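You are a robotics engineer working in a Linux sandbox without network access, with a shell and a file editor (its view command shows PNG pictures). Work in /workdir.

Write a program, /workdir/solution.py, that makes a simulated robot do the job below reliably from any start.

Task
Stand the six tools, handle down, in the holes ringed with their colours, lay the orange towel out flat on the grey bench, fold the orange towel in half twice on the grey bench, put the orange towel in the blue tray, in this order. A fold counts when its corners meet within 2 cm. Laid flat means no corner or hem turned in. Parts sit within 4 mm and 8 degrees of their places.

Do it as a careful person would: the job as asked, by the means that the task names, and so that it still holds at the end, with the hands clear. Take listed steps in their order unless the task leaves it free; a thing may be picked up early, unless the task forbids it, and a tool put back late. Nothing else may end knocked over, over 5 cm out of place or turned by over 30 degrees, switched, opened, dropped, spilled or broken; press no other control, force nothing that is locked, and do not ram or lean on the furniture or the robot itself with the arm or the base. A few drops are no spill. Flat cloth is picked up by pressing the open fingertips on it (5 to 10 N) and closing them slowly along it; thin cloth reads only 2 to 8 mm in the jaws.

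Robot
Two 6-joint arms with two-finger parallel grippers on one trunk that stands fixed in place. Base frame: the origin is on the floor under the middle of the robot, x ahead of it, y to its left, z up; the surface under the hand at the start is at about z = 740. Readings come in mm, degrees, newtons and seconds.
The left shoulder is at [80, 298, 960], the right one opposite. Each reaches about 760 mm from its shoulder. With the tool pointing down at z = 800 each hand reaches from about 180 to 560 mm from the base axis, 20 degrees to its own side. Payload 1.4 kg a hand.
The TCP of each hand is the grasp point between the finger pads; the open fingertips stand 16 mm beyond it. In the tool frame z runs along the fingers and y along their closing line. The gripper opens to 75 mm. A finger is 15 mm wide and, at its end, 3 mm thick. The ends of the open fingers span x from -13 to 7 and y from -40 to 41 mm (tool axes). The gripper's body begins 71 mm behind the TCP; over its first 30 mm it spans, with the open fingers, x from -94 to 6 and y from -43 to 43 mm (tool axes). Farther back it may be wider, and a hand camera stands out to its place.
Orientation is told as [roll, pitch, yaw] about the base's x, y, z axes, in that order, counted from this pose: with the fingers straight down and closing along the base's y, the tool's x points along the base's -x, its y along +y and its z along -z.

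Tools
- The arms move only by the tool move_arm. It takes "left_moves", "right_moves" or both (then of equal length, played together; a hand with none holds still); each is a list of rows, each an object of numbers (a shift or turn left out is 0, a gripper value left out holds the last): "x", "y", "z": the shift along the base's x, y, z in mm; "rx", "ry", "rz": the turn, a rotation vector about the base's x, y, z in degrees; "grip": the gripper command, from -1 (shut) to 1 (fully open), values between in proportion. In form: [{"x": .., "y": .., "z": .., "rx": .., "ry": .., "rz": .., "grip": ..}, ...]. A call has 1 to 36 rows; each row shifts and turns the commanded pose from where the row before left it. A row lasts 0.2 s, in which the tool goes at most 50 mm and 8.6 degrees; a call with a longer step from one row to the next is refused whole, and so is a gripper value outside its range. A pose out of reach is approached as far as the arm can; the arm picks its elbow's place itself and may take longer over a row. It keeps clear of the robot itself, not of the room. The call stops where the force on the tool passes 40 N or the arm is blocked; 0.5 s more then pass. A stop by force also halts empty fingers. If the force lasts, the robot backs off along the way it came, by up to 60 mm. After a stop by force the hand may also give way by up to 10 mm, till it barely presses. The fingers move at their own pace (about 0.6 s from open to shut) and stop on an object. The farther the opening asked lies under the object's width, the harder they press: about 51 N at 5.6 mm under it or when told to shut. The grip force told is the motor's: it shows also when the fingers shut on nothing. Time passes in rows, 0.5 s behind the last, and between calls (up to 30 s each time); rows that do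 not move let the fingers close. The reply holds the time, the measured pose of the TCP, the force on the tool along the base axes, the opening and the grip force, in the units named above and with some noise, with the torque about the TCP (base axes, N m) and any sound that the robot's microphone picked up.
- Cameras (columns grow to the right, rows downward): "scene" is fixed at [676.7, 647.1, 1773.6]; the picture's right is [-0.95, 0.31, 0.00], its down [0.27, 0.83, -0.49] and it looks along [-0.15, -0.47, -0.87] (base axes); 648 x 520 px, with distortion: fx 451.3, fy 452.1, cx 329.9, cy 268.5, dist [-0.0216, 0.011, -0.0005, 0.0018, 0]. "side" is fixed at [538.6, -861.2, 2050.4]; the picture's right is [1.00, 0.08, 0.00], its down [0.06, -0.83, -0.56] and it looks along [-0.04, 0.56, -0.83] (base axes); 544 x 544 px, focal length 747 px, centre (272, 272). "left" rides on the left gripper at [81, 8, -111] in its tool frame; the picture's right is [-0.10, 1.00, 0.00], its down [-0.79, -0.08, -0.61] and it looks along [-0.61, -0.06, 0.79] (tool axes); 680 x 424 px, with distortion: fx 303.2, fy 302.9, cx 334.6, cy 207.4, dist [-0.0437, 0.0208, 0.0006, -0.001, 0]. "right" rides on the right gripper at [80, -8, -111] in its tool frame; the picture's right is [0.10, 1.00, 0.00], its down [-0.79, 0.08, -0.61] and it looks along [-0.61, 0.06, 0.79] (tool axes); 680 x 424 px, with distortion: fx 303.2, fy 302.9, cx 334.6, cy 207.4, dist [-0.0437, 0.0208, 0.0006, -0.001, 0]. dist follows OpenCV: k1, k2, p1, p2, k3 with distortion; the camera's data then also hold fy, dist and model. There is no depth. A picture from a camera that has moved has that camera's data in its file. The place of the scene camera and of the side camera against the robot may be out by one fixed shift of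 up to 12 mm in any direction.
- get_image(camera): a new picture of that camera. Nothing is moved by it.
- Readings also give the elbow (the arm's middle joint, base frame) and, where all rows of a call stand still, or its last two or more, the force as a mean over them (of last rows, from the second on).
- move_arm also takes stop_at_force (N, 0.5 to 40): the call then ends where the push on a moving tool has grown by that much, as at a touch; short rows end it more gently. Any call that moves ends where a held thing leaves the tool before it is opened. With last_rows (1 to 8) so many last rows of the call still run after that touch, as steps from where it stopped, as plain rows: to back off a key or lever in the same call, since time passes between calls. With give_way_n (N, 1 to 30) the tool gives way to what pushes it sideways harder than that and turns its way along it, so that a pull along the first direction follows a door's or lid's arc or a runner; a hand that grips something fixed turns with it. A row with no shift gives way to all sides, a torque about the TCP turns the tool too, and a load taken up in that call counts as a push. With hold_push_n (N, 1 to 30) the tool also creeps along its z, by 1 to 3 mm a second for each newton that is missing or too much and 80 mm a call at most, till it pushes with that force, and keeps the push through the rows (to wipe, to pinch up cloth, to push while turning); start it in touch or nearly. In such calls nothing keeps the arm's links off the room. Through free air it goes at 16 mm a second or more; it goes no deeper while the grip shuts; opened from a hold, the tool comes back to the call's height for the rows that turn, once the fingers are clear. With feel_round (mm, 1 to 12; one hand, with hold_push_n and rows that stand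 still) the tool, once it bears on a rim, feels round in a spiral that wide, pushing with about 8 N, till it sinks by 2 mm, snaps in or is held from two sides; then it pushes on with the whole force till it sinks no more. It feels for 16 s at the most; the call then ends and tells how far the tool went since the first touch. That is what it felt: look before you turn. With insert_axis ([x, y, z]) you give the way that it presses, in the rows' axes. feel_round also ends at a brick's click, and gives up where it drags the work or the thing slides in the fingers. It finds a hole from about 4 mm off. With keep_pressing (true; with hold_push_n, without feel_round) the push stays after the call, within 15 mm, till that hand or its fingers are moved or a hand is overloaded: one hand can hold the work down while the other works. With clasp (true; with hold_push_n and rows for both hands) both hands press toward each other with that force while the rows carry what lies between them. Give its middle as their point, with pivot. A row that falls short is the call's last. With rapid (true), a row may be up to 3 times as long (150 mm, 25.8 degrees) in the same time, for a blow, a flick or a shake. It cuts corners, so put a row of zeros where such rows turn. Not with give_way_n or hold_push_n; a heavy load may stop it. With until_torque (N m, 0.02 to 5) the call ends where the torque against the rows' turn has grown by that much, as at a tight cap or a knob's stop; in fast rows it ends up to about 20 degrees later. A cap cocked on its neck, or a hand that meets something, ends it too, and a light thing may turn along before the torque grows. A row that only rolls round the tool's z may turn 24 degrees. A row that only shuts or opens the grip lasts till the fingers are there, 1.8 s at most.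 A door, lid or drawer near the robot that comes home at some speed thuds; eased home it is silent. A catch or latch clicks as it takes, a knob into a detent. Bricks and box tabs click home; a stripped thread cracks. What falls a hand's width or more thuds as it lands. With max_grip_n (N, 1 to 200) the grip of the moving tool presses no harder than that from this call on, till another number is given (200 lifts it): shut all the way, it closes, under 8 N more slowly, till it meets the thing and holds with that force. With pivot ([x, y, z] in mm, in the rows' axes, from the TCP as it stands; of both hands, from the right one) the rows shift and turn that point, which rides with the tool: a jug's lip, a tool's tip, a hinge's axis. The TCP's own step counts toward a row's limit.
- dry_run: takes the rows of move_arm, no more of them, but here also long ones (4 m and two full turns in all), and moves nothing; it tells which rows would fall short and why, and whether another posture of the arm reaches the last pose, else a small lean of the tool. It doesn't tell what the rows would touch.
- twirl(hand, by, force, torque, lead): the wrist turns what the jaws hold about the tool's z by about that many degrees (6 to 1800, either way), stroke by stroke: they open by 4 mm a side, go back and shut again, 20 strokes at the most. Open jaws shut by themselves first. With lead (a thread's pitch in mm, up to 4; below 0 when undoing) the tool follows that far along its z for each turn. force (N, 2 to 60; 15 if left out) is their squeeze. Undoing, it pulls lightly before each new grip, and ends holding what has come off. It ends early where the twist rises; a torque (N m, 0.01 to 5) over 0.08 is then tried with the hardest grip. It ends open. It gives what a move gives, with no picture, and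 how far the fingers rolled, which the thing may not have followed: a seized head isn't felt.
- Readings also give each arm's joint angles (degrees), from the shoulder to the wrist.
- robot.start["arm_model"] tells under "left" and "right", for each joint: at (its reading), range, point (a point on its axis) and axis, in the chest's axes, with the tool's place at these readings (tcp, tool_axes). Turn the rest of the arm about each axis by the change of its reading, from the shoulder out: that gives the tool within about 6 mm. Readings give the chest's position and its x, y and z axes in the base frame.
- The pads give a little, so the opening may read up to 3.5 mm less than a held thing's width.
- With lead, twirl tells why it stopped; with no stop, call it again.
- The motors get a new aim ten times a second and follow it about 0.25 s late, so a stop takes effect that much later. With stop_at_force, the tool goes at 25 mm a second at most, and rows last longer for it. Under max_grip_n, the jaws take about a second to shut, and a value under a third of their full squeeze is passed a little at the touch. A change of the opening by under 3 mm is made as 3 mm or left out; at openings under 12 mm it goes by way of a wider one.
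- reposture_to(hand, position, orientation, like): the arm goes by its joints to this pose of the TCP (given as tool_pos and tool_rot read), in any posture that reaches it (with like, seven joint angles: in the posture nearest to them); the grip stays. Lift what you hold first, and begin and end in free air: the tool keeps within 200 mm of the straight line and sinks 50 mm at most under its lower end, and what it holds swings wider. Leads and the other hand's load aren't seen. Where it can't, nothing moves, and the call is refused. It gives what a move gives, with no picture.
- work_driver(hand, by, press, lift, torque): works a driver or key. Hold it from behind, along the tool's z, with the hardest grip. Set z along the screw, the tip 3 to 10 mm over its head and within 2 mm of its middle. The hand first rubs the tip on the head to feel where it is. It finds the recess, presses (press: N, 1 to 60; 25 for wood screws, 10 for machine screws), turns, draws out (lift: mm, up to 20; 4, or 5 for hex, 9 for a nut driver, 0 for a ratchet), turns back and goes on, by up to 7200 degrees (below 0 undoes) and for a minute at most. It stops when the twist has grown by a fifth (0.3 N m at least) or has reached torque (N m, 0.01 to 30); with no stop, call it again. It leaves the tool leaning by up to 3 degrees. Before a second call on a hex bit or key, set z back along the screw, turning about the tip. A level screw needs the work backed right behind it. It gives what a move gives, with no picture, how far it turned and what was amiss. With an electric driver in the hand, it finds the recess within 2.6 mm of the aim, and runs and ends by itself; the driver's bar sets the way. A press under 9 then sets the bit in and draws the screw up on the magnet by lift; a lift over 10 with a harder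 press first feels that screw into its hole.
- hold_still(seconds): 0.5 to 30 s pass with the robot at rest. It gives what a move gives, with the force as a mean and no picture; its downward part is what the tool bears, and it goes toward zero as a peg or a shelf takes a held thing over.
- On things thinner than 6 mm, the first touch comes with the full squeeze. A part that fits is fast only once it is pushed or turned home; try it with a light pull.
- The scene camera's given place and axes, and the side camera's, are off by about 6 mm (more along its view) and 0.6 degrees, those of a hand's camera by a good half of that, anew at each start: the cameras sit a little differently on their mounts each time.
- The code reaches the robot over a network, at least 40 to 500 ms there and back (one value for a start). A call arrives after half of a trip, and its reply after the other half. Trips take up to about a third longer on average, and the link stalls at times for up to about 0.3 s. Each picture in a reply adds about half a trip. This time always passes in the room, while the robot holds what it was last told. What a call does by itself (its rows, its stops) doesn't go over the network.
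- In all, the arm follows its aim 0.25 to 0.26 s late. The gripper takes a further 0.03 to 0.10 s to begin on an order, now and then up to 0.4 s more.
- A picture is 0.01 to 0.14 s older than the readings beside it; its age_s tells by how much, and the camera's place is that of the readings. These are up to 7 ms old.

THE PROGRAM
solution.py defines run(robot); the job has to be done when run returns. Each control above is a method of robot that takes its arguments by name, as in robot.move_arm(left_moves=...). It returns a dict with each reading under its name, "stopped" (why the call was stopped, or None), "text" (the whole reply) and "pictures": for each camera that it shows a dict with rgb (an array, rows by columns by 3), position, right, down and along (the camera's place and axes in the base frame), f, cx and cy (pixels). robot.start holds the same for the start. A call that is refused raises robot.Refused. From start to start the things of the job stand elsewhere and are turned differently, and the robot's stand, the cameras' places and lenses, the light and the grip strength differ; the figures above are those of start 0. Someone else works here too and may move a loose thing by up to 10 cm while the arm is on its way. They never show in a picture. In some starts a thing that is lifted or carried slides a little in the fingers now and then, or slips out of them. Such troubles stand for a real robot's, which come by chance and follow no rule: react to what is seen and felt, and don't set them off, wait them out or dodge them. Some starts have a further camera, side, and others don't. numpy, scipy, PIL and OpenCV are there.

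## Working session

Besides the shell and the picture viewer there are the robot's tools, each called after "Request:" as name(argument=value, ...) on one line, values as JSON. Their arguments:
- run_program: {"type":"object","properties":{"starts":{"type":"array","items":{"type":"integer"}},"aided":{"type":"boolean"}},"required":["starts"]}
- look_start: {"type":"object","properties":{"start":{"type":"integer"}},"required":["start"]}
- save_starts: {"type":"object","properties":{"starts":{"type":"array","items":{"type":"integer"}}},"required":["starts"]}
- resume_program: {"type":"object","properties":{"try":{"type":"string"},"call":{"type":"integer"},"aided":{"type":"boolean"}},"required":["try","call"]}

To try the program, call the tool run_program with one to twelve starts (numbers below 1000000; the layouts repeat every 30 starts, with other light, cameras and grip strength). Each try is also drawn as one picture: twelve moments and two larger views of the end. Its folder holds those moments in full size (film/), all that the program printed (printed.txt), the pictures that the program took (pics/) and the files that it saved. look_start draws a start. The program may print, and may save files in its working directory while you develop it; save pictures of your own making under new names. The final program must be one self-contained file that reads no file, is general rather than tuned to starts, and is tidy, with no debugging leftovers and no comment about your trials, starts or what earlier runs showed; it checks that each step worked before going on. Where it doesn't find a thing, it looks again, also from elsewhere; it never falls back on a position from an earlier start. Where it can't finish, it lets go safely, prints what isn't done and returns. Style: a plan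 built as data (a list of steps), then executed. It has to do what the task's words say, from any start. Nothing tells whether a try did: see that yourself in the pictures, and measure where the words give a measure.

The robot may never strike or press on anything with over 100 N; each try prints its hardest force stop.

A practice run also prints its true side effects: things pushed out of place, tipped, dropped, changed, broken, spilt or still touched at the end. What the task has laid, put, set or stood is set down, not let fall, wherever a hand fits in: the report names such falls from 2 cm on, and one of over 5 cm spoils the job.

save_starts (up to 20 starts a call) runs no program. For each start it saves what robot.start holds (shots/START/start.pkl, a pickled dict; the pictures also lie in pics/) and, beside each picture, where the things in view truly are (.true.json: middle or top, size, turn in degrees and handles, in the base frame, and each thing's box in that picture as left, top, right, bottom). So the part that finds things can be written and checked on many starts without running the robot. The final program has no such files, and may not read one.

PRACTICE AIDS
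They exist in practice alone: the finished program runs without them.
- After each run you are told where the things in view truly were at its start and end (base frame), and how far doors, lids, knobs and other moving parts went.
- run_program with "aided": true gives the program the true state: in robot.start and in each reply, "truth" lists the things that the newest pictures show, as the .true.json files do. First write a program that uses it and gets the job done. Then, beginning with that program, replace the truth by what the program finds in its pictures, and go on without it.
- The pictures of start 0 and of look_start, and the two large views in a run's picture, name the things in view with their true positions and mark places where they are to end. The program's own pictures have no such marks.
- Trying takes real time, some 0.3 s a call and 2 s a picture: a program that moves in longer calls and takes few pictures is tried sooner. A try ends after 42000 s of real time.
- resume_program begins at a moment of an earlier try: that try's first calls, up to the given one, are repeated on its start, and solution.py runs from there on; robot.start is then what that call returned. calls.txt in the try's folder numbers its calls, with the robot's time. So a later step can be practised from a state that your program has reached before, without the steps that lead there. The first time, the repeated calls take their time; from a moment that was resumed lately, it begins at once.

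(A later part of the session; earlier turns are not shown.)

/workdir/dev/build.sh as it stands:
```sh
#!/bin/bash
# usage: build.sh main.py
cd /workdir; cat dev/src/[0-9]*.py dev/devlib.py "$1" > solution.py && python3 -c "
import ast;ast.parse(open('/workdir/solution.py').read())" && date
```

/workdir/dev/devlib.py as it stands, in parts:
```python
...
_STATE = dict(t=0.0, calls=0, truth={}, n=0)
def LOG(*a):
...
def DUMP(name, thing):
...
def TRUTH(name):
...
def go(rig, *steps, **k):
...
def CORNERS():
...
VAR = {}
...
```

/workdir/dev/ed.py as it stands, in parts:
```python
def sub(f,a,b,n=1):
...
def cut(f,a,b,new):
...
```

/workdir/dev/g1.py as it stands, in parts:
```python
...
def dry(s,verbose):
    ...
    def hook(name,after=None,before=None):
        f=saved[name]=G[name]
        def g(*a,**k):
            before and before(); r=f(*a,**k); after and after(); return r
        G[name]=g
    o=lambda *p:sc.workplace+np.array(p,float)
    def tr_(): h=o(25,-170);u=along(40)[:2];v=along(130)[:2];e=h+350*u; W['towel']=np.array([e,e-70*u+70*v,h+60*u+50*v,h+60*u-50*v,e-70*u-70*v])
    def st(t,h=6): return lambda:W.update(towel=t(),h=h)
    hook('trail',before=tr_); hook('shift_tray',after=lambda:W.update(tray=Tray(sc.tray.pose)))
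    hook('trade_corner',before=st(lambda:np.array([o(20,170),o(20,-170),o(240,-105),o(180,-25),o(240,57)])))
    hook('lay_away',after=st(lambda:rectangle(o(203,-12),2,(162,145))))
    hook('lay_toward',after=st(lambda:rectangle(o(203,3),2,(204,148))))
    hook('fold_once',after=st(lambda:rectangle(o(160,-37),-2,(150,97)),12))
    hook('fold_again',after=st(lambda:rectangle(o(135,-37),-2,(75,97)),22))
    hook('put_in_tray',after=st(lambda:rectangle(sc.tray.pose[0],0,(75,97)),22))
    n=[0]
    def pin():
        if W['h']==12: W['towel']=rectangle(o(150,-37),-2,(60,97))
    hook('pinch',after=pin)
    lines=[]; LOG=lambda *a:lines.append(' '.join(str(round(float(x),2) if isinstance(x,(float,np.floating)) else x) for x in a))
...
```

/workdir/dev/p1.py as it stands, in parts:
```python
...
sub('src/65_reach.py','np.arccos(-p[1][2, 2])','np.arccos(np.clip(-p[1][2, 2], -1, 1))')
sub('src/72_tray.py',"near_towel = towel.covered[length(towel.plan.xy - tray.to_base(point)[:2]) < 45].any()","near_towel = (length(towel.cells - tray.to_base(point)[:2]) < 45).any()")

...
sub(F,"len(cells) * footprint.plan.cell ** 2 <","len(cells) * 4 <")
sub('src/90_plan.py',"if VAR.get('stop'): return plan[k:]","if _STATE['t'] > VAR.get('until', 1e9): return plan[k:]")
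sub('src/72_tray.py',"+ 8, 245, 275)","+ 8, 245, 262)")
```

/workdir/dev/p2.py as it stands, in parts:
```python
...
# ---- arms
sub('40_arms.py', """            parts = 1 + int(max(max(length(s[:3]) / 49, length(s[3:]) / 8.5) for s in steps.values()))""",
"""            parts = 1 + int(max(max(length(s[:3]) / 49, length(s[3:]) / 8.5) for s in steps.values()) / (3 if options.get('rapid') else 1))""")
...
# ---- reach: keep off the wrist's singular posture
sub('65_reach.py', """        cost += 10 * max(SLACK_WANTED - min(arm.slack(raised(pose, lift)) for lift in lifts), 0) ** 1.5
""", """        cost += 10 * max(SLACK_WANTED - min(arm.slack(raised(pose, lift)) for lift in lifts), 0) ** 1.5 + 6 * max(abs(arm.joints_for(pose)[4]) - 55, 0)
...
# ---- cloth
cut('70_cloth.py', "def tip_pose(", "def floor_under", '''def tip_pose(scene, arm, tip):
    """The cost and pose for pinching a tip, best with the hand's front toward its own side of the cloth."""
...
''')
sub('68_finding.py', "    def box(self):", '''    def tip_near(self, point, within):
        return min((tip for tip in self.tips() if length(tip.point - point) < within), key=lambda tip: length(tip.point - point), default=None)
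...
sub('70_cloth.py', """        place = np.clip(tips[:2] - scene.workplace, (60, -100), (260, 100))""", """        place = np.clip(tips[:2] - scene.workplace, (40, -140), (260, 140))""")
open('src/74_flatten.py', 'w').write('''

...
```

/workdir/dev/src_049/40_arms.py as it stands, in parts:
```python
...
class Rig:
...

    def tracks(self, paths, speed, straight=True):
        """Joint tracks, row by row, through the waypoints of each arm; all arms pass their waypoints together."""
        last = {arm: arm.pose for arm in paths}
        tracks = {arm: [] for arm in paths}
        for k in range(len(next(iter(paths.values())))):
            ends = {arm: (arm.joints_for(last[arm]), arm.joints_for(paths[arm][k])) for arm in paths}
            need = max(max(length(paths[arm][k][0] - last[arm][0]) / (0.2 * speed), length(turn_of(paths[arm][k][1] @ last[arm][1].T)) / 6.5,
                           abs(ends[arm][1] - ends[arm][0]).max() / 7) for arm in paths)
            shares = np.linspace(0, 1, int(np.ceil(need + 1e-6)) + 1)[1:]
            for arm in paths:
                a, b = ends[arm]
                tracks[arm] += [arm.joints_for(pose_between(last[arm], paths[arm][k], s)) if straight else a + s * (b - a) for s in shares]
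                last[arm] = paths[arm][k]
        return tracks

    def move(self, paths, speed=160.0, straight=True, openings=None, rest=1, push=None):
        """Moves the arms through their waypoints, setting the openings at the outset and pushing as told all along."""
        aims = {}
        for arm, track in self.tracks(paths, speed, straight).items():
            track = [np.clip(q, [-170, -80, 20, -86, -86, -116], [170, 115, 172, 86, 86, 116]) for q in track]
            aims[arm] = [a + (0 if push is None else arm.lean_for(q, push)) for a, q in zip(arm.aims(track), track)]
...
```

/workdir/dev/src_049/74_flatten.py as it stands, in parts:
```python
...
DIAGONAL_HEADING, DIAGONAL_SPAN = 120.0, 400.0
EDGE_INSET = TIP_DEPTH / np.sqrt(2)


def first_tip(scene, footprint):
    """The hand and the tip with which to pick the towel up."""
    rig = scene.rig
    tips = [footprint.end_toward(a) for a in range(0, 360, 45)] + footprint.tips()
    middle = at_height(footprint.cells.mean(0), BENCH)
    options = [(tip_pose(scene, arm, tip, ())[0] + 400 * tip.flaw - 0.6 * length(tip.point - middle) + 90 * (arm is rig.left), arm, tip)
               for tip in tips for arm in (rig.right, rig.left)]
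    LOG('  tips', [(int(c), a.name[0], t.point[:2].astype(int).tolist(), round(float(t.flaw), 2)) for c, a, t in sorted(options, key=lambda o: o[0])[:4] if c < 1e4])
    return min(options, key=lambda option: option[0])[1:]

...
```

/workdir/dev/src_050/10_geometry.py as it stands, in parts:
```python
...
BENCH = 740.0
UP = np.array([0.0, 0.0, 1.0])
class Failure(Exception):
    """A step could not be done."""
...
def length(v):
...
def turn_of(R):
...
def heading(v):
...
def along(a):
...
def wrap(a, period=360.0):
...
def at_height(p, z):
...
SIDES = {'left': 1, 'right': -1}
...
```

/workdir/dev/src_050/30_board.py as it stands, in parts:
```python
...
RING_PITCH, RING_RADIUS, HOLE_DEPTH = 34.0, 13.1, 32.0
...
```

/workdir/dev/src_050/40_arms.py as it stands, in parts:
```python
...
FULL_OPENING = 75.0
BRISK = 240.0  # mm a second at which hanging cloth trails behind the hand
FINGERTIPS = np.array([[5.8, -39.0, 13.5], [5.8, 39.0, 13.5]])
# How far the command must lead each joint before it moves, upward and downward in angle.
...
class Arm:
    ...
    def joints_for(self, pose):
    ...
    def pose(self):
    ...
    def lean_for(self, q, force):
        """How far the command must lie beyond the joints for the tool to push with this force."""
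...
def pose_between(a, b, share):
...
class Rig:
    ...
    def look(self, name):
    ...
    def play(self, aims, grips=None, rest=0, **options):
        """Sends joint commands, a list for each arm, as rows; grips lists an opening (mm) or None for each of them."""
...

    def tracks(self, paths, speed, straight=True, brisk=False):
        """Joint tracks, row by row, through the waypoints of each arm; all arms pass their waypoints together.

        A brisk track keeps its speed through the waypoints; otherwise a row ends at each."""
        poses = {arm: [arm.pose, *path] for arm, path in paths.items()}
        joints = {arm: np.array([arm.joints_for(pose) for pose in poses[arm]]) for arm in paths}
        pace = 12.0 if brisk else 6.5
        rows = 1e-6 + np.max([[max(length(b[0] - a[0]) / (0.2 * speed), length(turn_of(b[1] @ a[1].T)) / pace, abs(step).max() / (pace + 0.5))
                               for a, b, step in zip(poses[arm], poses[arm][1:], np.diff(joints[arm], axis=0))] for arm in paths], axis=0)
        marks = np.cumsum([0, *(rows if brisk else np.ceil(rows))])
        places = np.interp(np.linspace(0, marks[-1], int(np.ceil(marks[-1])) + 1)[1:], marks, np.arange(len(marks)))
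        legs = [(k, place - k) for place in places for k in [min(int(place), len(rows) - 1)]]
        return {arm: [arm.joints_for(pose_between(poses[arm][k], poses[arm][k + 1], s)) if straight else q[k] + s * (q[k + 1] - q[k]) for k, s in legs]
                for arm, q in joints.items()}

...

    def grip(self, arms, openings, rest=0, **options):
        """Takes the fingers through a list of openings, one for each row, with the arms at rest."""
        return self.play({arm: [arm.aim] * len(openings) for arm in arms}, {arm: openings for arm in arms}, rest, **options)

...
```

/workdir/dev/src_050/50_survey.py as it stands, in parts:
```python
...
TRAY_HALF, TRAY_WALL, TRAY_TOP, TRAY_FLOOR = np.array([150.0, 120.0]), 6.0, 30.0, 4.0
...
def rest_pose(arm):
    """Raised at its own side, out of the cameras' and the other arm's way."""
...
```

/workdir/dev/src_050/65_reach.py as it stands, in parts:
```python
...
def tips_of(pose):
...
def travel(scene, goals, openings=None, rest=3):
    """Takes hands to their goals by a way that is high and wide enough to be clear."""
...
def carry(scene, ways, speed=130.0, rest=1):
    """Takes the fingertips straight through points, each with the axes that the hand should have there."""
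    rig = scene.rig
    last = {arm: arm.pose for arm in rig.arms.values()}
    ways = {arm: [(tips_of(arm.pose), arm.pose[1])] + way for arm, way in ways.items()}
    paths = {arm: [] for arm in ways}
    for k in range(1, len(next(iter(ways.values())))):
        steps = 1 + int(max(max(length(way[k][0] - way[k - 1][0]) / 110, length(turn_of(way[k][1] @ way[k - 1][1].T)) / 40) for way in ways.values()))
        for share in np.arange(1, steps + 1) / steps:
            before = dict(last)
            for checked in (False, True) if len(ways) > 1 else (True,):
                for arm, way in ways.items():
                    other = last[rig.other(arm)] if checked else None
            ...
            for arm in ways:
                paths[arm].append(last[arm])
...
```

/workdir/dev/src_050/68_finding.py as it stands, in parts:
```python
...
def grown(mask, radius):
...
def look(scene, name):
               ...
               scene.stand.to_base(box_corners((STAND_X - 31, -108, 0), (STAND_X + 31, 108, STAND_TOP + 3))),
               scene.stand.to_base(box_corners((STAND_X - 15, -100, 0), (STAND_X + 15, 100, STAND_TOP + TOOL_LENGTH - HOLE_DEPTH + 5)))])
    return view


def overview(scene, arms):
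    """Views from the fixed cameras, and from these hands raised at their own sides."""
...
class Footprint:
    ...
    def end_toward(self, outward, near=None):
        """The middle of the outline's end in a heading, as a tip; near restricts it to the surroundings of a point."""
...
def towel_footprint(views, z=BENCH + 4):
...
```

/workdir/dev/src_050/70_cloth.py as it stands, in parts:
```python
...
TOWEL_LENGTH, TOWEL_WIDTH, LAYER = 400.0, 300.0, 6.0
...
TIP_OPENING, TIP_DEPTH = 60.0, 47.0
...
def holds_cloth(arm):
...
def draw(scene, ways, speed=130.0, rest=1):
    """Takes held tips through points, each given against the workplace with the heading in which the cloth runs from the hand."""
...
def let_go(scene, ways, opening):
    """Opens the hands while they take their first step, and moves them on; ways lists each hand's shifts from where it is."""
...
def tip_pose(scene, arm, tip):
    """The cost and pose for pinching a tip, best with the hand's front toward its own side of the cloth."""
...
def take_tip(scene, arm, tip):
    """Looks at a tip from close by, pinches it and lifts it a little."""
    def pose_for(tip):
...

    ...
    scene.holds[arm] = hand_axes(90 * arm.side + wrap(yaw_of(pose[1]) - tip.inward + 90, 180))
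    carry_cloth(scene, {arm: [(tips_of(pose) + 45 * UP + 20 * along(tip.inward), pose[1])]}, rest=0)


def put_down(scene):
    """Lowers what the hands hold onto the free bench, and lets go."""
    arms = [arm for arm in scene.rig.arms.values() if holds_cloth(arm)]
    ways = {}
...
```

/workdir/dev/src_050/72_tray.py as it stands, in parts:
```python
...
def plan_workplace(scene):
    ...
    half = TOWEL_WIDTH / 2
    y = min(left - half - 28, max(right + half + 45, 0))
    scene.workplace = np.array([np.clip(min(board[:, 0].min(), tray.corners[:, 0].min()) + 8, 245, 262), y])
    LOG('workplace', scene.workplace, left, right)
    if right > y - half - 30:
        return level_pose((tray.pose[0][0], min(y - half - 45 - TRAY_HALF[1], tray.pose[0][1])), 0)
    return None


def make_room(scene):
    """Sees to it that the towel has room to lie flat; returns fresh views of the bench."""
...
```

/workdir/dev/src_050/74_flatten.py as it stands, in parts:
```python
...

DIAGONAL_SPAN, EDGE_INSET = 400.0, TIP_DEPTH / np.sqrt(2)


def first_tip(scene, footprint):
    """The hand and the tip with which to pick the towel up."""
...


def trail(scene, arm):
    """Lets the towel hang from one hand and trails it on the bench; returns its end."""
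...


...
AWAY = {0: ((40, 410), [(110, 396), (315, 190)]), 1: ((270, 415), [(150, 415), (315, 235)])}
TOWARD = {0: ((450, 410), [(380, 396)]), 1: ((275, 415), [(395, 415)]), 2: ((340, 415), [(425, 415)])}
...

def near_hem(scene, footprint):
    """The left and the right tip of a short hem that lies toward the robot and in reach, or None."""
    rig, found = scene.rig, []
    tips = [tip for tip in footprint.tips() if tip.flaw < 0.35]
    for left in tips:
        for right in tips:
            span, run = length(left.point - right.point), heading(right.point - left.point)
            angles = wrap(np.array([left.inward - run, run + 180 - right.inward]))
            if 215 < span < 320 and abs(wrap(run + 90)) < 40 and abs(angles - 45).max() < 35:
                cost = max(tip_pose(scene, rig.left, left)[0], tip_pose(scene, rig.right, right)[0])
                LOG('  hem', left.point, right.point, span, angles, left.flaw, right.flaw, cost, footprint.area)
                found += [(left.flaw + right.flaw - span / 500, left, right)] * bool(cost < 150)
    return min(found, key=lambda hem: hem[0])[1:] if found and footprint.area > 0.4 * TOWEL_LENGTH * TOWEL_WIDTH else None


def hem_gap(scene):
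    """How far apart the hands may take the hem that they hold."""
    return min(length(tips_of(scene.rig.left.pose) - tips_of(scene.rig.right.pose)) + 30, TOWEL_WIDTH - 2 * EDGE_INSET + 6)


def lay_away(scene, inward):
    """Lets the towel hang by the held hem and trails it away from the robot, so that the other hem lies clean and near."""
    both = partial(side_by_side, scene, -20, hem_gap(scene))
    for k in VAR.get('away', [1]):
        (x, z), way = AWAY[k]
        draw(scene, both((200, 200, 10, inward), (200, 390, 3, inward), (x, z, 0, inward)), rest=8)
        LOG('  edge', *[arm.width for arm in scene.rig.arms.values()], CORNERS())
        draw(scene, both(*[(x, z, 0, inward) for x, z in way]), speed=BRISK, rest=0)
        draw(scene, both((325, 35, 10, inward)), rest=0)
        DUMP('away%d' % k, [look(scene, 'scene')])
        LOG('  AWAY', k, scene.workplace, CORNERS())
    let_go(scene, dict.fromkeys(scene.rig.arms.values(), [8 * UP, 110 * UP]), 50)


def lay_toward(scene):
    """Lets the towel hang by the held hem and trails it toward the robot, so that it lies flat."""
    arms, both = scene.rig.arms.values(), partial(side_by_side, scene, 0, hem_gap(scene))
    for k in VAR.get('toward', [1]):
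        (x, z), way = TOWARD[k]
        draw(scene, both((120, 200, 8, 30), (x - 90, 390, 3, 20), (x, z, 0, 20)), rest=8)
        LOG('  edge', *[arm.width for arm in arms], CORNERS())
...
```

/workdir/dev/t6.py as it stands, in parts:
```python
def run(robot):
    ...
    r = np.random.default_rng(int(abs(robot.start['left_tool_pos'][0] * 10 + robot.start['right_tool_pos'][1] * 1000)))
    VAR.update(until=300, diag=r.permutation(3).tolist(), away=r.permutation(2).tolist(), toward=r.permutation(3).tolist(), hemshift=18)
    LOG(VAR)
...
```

```bash
cd /workdir/dev; cat > p3.py <<'E'
from ed import *
sub('40_arms.py',"BRISK = 240.0  # mm a second at which hanging cloth trails behind the hand\n","")
cut('40_arms.py',"    def tracks(","    def grip(",'''    def tracks(self, paths, speed, straight=True):
        """Joint tracks, row by row, through the waypoints of each arm; all arms pass their waypoints together, with no speed given one in each row."""
        poses = {arm: [arm.pose, *path] for arm, path in paths.items()}
        joints = {arm: np.array([arm.joints_for(pose) for pose in poses[arm]]) for arm in paths}
        rows = np.max([[1 + int(max(length(b[0] - a[0]) / (0.2 * speed), length(turn_of(b[1] @ a[1].T)) / 6.5, abs(step).max() / 7)) if speed else 1
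                        for a, b, step in zip(poses[arm], poses[arm][1:], np.diff(joints[arm], axis=0))] for arm in paths], axis=0)
        legs = [(k, (row + 1) / count) for k, count in enumerate(rows) for row in range(count)]
        return {arm: [arm.joints_for(pose_between(poses[arm][k], poses[arm][k + 1], s)) if straight else q[k] + s * (q[k + 1] - q[k]) for k, s in legs]
                for arm, q in joints.items()}

    def move(self, paths, speed=160.0, straight=True, openings=None, rest=1, push=None):
        """Moves the arms through their waypoints, setting the openings at the outset and pushing as told all along."""
        aims, options = {}, {} if speed else {'rapid': True}
        for arm, track in self.tracks(paths, speed, straight).items():
            track = [np.clip(q, [-170, -80, 20, -86, -86, -116], [170, 115, 172, 86, 86, 116]) for q in track]
            aims[arm] = [a + (0 if push is None else arm.lean_for(q, push)) for a, q in zip(arm.aims(track), track)]
        grips = {arm: [opening] * len(aims[arm]) for arm, opening in (openings or {}).items()}
        return self.play(aims, grips, rest, **options)

''')
sub('65_reach.py',"        steps = 1 + int(max(max(","        steps = 1 + bool(speed) * int(max(max(")
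sub('68_finding.py','''TOOL_LENGTH - HOLE_DEPTH + 5)))])
    return view''','''TOOL_LENGTH - HOLE_DEPTH + 5)))])
    labels = cv2.connectedComponents(view.towel.astype(np.uint8))[1]
    view.towel &= np.isin(labels, labels[~grown(~view.towel | (view.free == 0), 4)]) | (np.bincount(labels.ravel())[labels] > 2500)
    return view''')
sub('72_tray.py',"max(right + half + 45, 0))","max(right + half + 62, 0))")
sub('72_tray.py',"if right > y - half - 30:","if right > y - half - 45:")
sub('72_tray.py',"min(y - half - 45 - TRAY_HALF[1]","min(y - half - 62 - TRAY_HALF[1]")
sub('70_cloth.py','"""Looks at a tip from close by, pinches it and lifts it a little."""','"""Looks at a tip from close by, pinches it and lifts it a little; tells whether it was a clean corner."""')
sub('70_cloth.py',"20 * along(tip.inward), pose[1])]}, rest=0)\n","20 * along(tip.inward), pose[1])]}, rest=0)\n    return tip.flaw < 0.22 and arm.width < 5\n")
sub('70_cloth.py','''def put_down(scene):
    """Lowers what the hands hold onto the free bench, and lets go."""
    arms = [arm for arm in scene.rig.arms.values() if holds_cloth(arm)]''','''def put_down(scene, arms):
    """Lowers what these hands hold onto the free bench, and lets go."""
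    arms = [arm for arm in arms if holds_cloth(arm)]''')
sub('90_plan.py',"put_down(scene)","put_down(scene, arms)")
cut('74_flatten.py',"DIAGONAL_SPAN, EDGE","def first_tip",'''EDGE_INSET = TIP_DEPTH / np.sqrt(2)
# Throws: how far out and how high the hands are, row by row. They swing the hanging towel out and drop it, so that its end cannot tuck under.
THROW_END = (168, 490), (202, 497), (278, 500), (312, 500), (274, 470), (247, 396), (220, 325), (197, 290)
THROW_FLAPS = (330, 290), (283, 275), (243, 252), (208, 220), (173, 187), (138, 155), (100, 120)
THROW_NEAR = {0: ((283, 420), (214, 424), (148, 432), (171, 404), (182, 319), (194, 238), (219, 204)),
              1: ((290, 420), (230, 424), (160, 432), (140, 425), (165, 380), (185, 305), (210, 235), (235, 200))}
THROW_FAR = {0: ((171, 420), (247, 426), (336, 429), (341, 408), (319, 339), (286, 260), (234, 207), (197, 180)),
             1: ((180, 420), (235, 426), (320, 432), (360, 428), (340, 390), (310, 315), (275, 245), (230, 195), (195, 170)),
             2: ((263, 420), (294, 431), (367, 438), (397, 428), (355, 383), (331, 314), (289, 256), (232, 207), (173, 165))}


''')
cut('74_flatten.py',"def trail(","def near_hem",'''def throw(scene, ways, rows):
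    """Plays a throw; ways turns its rows into the hands' ways."""
    draw(scene, ways(rows[:1]), speed=110, rest=6)
    LOG('  hang', *[arm.width for arm in scene.rig.arms.values()], CORNERS())
    t = _STATE['t']
    draw(scene, ways(rows[1:]), speed=None)
    LOG('  thrown', _STATE['t'] - t, len(rows), *[tips_of(arm.pose) - at_height(scene.workplace, BENCH) for arm in ways(rows)], CORNERS())


def side_by_side(scene, y, gap, inward, rows):
    """Both hands' ways through these distances and heights; the cloth runs from the right hand in the inward heading, and mirrored from the left."""
    return {arm: [((x, y + arm.side * gap / 2, height), -inward * arm.side) for x, height in rows] for arm in scene.rig.arms.values()}


def stretch(scene, y, inward, x, height):
    """Lifts the towel with both hands and draws them apart until it is taut; returns how far apart they are then."""
    def span():
        return length(tips_of(scene.rig.left.pose) - tips_of(scene.rig.right.pose))

    draw(scene, side_by_side(scene, y, np.clip(span(), 215, 380), inward, [(min(x, 200), 200), (x, height - 40)]), rest=0)
    for gap in (285, 380, 475):
        if gap > span() + 30:
            draw(scene, side_by_side(scene, y, gap, inward, [(x, height - 40)]), speed=70, rest=2)
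            LOG('  stretch', gap, span(), *[x for arm in scene.rig.arms.values() for x in (arm.width, arm.force)], CORNERS())
            if span() < gap - 18:
                break
    return span()


def trail(scene, arm):
    """Lets the towel hang from one hand and trails it on the bench; returns its end."""
    other, inward = scene.rig.other(arm), -40 * arm.side

    def ways(rows):
        return {arm: [(np.array([25, 170 * arm.side, height]) + out * along(inward), inward) for out, height in rows]}

    travel(scene, {other: rest_pose(other)}, rest=0)
    draw(scene, ways([(230, 250), (THROW_END[0][0], 440)]), speed=150, rest=0)
    throw(scene, ways, THROW_END)
    draw(scene, ways([(0, 190)]))
    views = overview(scene, [other])
    DUMP('trail', views)
    end = towel_footprint(views).end_toward(inward)
    LOG('  trail', tips_of(arm.pose), *end, length((end.point - tips_of(arm.pose))[:2]), CORNERS())
    return end


def take_diagonal(scene, footprint):
    """Takes the towel by a tip, and then by its end, hand over hand, until they hold opposite corners; returns how far apart these are."""
    arm, tip = first_tip(scene, footprint)
    take_tip(scene, arm, tip)
    for _ in range(4):
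        other = scene.rig.other(arm)
        take_tip(scene, other, trail(scene, arm))
        span = stretch(scene, -25, 90, 270, 340)
        if span > 385:
            return span
        let_go(scene, {arm: [np.array([0, -10 * arm.side, 0]), np.array([0, 50 * arm.side, 50])]}, 50)
        arm = other
    raise Failure('the towel does not hang out')


def trade_corner(scene, span):
    """Trails the towel by its diagonal; the hand that is farther from the free corner then takes that one, which puts a short hem between the hands."""
    rig, middle = scene.rig, at_height((scene.workplace[0] + 240, 0), BENCH)
    throw(scene, partial(side_by_side, scene, -25, span - 8, 90), THROW_FLAPS)
    draw(scene, side_by_side(scene, -scene.workplace[1], span - 15, 90, [(25, 75)]), speed=110, rest=3)
    views = [look(scene, name) for name in [*SIDES, *rig.fixed]]
    DUMP('tips', views)
    footprint = towel_footprint(views)
    tips = [tip for tip in footprint.tips() if length(tip.point - middle) < 170] + [footprint.end_toward(0, middle)]
    tip = min(tips, key=lambda tip: 400 * tip.flaw - tip.point[0])
    arm = max(rig.arms.values(), key=lambda arm: length(tips_of(arm.pose) - tip.point))
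    LOG('  flaps', arm.name, [(t.point[:2].astype(int).tolist(), round(float(t.flaw), 2)) for t in tips], CORNERS())
    put_down(scene, [arm])
    take_tip(scene, arm, tip)


''')
cut('74_flatten.py',"def near_hem",None,'''def near_hem(scene, footprint):
    """The left and the right tip of a short hem that lies toward the robot and in reach, or None."""
    rig, found = scene.rig, []
    tips = [tip for tip in footprint.tips() if tip.flaw < 0.4]
    for left in tips:
        for right in tips:
            span, run = length(left.point - right.point), heading(right.point - left.point)
            angles = wrap(np.array([left.inward - run, run + 180 - right.inward]))
            if 215 < span < 315 and abs(wrap(run + 90)) < 40 and abs(angles - 45).max() < 35:
                cost = max(tip_pose(scene, rig.left, left)[0], tip_pose(scene, rig.right, right)[0])
                LOG('  hem', left.point, right.point, span, angles, left.flaw, right.flaw, cost, footprint.area)
                found += [(left.flaw + right.flaw - span / 500, left, right)] * bool(cost < 150)
    return min(found, key=lambda hem: hem[0])[1:] if found and footprint.area > 0.55 * TOWEL_LENGTH * TOWEL_WIDTH else None


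def lay_near(scene, inward):
    """Throws the towel toward the robot by the held hem, so that the other hem lies clean and near."""
    span = stretch(scene, -8, inward, *THROW_NEAR[0][0])
    if span > 300:
        raise Failure('the hands do not hold a short hem')
    ways = partial(side_by_side, scene, -8, span - 5, inward)
    for n, k in enumerate(VAR.get('away', [0])):
        if n:
            draw(scene, ways([(283, 200), (283, 380)]))
        throw(scene, ways, THROW_NEAR[k])
        draw(scene, ways([(335, 35)]))
        DUMP('away%d' % k, [look(scene, 'scene')])
        LOG('  AWAY', k, scene.workplace, CORNERS())
    let_go(scene, dict.fromkeys(scene.rig.arms.values(), [8 * UP, 110 * UP]), 50)


def lay_far(scene):
    """Throws the towel out by the held hem, and draws it flat toward the robot."""
    span = stretch(scene, 0, 20, *THROW_FAR[0][0])
    for n, k in enumerate(VAR.get('toward', [0])):
        if n:
            draw(scene, side_by_side(scene, 0, span - 5, 20, [(171, 200), (THROW_FAR[k][0][0], 380)]))
        throw(scene, partial(side_by_side, scene, 0, span - 5, 20), THROW_FAR[k])
        draw(scene, side_by_side(scene, 0, span - 8, 45, [(EDGE_INSET + 55, 45), (EDGE_INSET, 10)]), speed=90, rest=2)
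        DUMP('toward%d' % k, [look(scene, 'scene')])
        LOG('  TOWARD', k, scene.workplace, CORNERS(), TRUTH('orange towel') and TRUTH('orange towel').get('top_z'))
    let_go(scene, {arm: [np.array([-3, 3 * arm.side, 6]), np.array([-12, 12 * arm.side, 70])] for arm in scene.rig.arms.values()}, 40)


def lay_flat(scene):
    """Spreads the towel out on the workplace, whatever state it is in."""
    for _ in range(3):
        footprint = towel_footprint(make_room(scene))
        hem = near_hem(scene, footprint)
        if not hem:
            trade_corner(scene, take_diagonal(scene, footprint))
        elif all([take_tip(scene, arm, tip) for arm, tip in zip(scene.rig.arms.values(), hem)]):
            return lay_far(scene)
        lay_near(scene, 20 if hem else 160)
    raise Failure('no hem lies clean')
''')
sub('/workdir/dev/t6.py',"until=300, diag=r.permutation(3).tolist(), away=","until=330, away=")
sub('/workdir/dev/g1.py',"hook('lay_away',","hook('lay_near',"); sub('/workdir/dev/g1.py',"hook('lay_toward',","hook('lay_far',")
sub('/workdir/dev/g1.py',"    n=[0]\n","""    saved['stretch']=st_=G['stretch']
    def stretch_(scene,y,inward,x,h):
        span=430 if inward==90 else 235
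        draw(scene, side_by_side(scene, y, 215, inward, [(min(x, 200), 200), (x, h - 40)]), rest=0); draw(scene, side_by_side(scene, y, span+45, inward, [(x, h - 40)]), rest=0)
        return span
    G['stretch']=stretch_
""")
sub('/workdir/dev/g1.py',"np.array([o(20,170),o(20,-170),o(240,-105),o(180,-25),o(240,57)])","np.array([o(20,200),o(20,-200),o(240,-85),o(180,-25),o(200,57)])-[0,sc.workplace[1]]")
E
python3 p3.py; python3 g1.py 1 8 | grep -v "travel\|  low\|  shut\|tray " | cut -c1-250 | head -70;  python3 g1.py 0 14 4 16
```

```text
STEP 
STEP lay the towel flat
workplace [245.6 -91.5] 86.49 -177.83
  wall 4 [  0. 117.  29.] [ 479.2 -423.5  740. ] [0.6 0.3 0.4]
   carry {'r': '0/0/24/55'}
workplace [245.6 -91.5] 86.49 -302.69
  tips [(-43, 'r', [628, -124], 0.06), (0, 'r', [418, -8], 0.12), (25, 'r', [458, -98], 0.22), (43, 'l', [418, -8], 0.12)]
  tip right [ 628. -124.  740.] 129.58 0.06 seen [ 628. -124.  740.] 129.8 0.06 | [] None
   carry {'r': '39/27/26/77'}
   carry {'r': '9/19/27/140 -20/10/10/148 -49/16/19/183 -50/24/10/190 -50/40/11/193'}
   carry {'r': '-50/48/11/193'}
  hang 75.0 4 | [] None
   carry {'r': '-50/48/7/191 -50/56/17/188 -50/64/31/190 -50/48/9/183 -50/40/23/191 -50/24/14/188 -50/15/12/188'}
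  thrown 0.0 8 [175.9 -43.4 290. ] | [] None
   carry {'r': '-50/10/15/192 -50/5/17/175 -50/0/19/115'}
  trail [ 270.6 -261.5  930. ] [534. -42. 740.] -141.85 0.8 342.85 | [] None
  tip left [534. -42. 740.] -141.85 0.8 seen [538. -36. 740.] -138.77 0.08 | [] None
   carry {'l': '-48/28/31/77'}
   carry {'l': '-23/22/30/109 0/15/15/108 0/32/32/143 0/40/20/156', 'r': '-24/0/17/118 0/7/17/108 0/15/13/149 0/24/7/154'}
   carry {'l': '0/35/25/128 0/31/21/115', 'r': '0/27/17/179 0/24/7/169'}
   carry {'l': '0/40/18/110', 'r': '0/32/11/161'}
  hang 4 4 | [] None
   carry {'l': '0/32/25/90 0/24/21/81 0/15/19/78 0/7/18/83 0/0/17/64 0/0/29/83', 'r': '0/24/14/170 0/15/12/174 0/7/12/176 0/0/13/157 0/0/23/125 0/0/34/90'}
  thrown 0.0 7 [100. 186. 120.] [ 100. -236.  120.] | [] None
   carry {'l': '0/0/39/87 0/0/40/63', 'r': '0/0/41/67 0/0/40/77'}
  flaps left [([486, -88], 0.05), ([446, 58], 0.15), ([480, -86], 0.8)] | [] None
   carry {'l': '0/0/43/85 0/0/37/94 0/0/48/38'}
   carry {'l': '0/0/26/111'}
  tip left [486. -88. 740.] 170.76 0.05 seen [486. -86. 740.] 168.94 0.02 | [] None
   carry {'l': '-101/27/27/56'}
   carry {'l': '-86/26/48/10 -69/15/17/16 -70/31/18/40 -70/56/33/61', 'r': '35/0/28/18 70/0/7/19 70/24/20/34 70/40/21/55'}
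   carry {'l': '-70/51/26/87 -70/47/17/111', 'r': '70/35/12/82 70/40/23/106'}
   carry {'l': '-69/55/29/95 -69/56/14/77', 'r': '69/43/25/88 70/48/27/70'}
  hang 4 4 | [] None
   carry {'l': '-70/48/9/77 -70/48/21/87 -70/40/9/76 -69/32/21/58 -70/15/8/29 -70/15/13/29', 'r': '70/40/13/70 70/40/11/79 70/40/19/68 70/24/16/52 70/7/11/29 70/7/17/29'}
  thrown 0.0 7 [219. 107. 204.] [ 219. -123.  204.] | [] None
   carry {'l': '-70/23/35/37 -70/40/54/14', 'r': '70/3/18/41 70/7/18/56'}
  AWAY 0 [245.6 -91.5] | [] None
   carry {'l': '-69/27/31/36 -70/32/35/46 -69/40/28/56 -69/56/35/74', 'r': '69/11/28/41 70/15/23/46 70/24/15/53 70/40/22/68'}
   carry {'l': '-70/51/8/73 -70/56/9/76', 'r': '70/43/24/66 70/48/26/69'}
  hang 4 4 | [] None
   carry {'l': '-70/55/32/81 -70/48/20/85 -69/48/23/88 -70/40/20/72 -69/32/24/53 -69/24/24/40 -70/24/30/39', 'r': '70/39/12/75 70/40/11/77 70/40/13/80 70/32/13/65 70/15/7/51 70/7/10/41 70/7/15/40'}
  thrown 0.0 8 [235. 107. 200.] [ 235. -123.  200.] | [] None
   carry {'l': '-70/19/19/34 -69/40/54/14', 'r': '70/3/16/36 70/8/18/56'}
  AWAY 1 [245.6 -91.5] | [] None
   carry {'l': '-70/39/44/34', 'r': '70/15/24/44'}
workplace [245.6 -91.5] 86.49 -302.69
  hem [282.  34. 740.] [ 292. -254.  740.] 288.17 [48.5 46.9] 0.06 0.02 0.0 95768.0
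  tip left [282.  34. 740.] -39.47 0.06 seen [282.  36. 740.] -43.34 0.04 | [] None
   carry {'l': '46/0/28/76'}
  tip right [ 292. -254.  740.] 45.11 0.02 seen [ 292. -254.  740.] 47.07 0.04 | [] None
   carry {'r': '-42/0/43/47'}
   carry {'l': '58/0/22/36 70/7/15/29 70/15/10/48 70/32/15/82', 'r': '-56/0/33/36 -70/0/13/29 -70/15/14/48 -70/32/16/82'}
   carry {'l': '70/31/17/136', 'r': '-70/32/16/136'}
   carry {'l': '70/40/15/110', 'r': '-70/40/19/110'}
  hang 4 4 | [] None
   carry {'l': '70/48/19/105 70/56/19/103 70/55/23/102 70/40/20/85 70/24/18/65 70/15/19/55 70/7/17/42', 'r': '-70/39/15/105 -70/48/11/103 -70/48/23/102 -70/32/15/85 -70/15/9/65 -70/7/17/55 -70/0/14/42'}
  thrown 0.0 8 [197. 115. 180.] [ 197. -115.  180.] | [] None
   carry {'l': '57/4/26/45 45/0/34/56 45/0/28/31', 'r': '-57/0/33/45 -45/0/48/56 -45/0/32/31'}
  TOWARD 0 [245.6 -91.5] | [] None None
   carry {'l': '53/0/24/44 61/0/20/35 70/7/15/43 70/15/10/61 70/32/16/93', 'r': '-53/0/46/44 -61/0/30/35 -70/0/13/43 -70/15/14/61 -70/32/16/93'}
   carry {'l': '70/40/16/108', 'r': '-70/39/19/108'}
  hang 4 4 | [] None
   carry {'l': '70/39/12/99 70/56/22/105 70/64/23/107 70/48/7/96 70/40/23/86 70/24/21/66 70/7/10/43 70/0/6/29', 'r': '-70/39/16/99 -70/48/19/105 -70/56/29/107 -70/48/32/96 -70/32/25/86 -70/15/16/66 -70/7/20/43 -70/0/17/29'}
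  thrown 0.0 9 [195. 115. 170.] [ 195. -115.  170.] | [] None
   carry {'l': '57/0/26/39 45/0/34/56 45/0/28/31', 'r': '-57/0/34/39 -45/0/48/56 -45/0/32/31'}
  TOWARD 1 [245.6 -91.5] | [] None None
   carry {'l': '53/0/24/44 61/0/20/35 70/7/15/43 70/24/19/69 70/40/21/91', 'r': '-53/0/46/44 -61/0/30/35 -70/0/13/43 -70/15/11/69 -70/32/11/91'}
   carry {'l': '70/48/20/103', 'r': '-70/40/15/103'}
  hang 4 4 | [] None
14 left [] [] slack (6, 64, 74) room (8, 46) travel (13.29, 111) 26
Could not fold the towel in half: the right hand cannot get at the towel.
4 left ['fold the towel in half'] ['TROUBLE the right hand cannot get at the towel | [] None'] slack (6, 71, 51) room (8, 40) travel (28.88, 56) 19
16 left [] [] slack (6, 14, 77) room (8, 112) travel (20.23, 118) 30
```

```bash
cd /workdir; dev/build.sh dev/t6.py 2>&1 || cat dev/build.sh; tail -5 solution.py
```

```text
    r = np.random.default_rng(int(abs(robot.start['left_tool_pos'][0] * 10 + robot.start['right_tool_pos'][1] * 1000)))
    VAR.update(until=330, away=r.permutation(2).tolist(), toward=r.permutation(3).tolist(), hemshift=18)
    LOG(VAR)
    left = execute(scene, [Step('', lambda s: 0, None, 1)] + build_plan(scene)[6:])
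    LOG('LEFT', [s.name for s in left])
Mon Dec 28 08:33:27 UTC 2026
```

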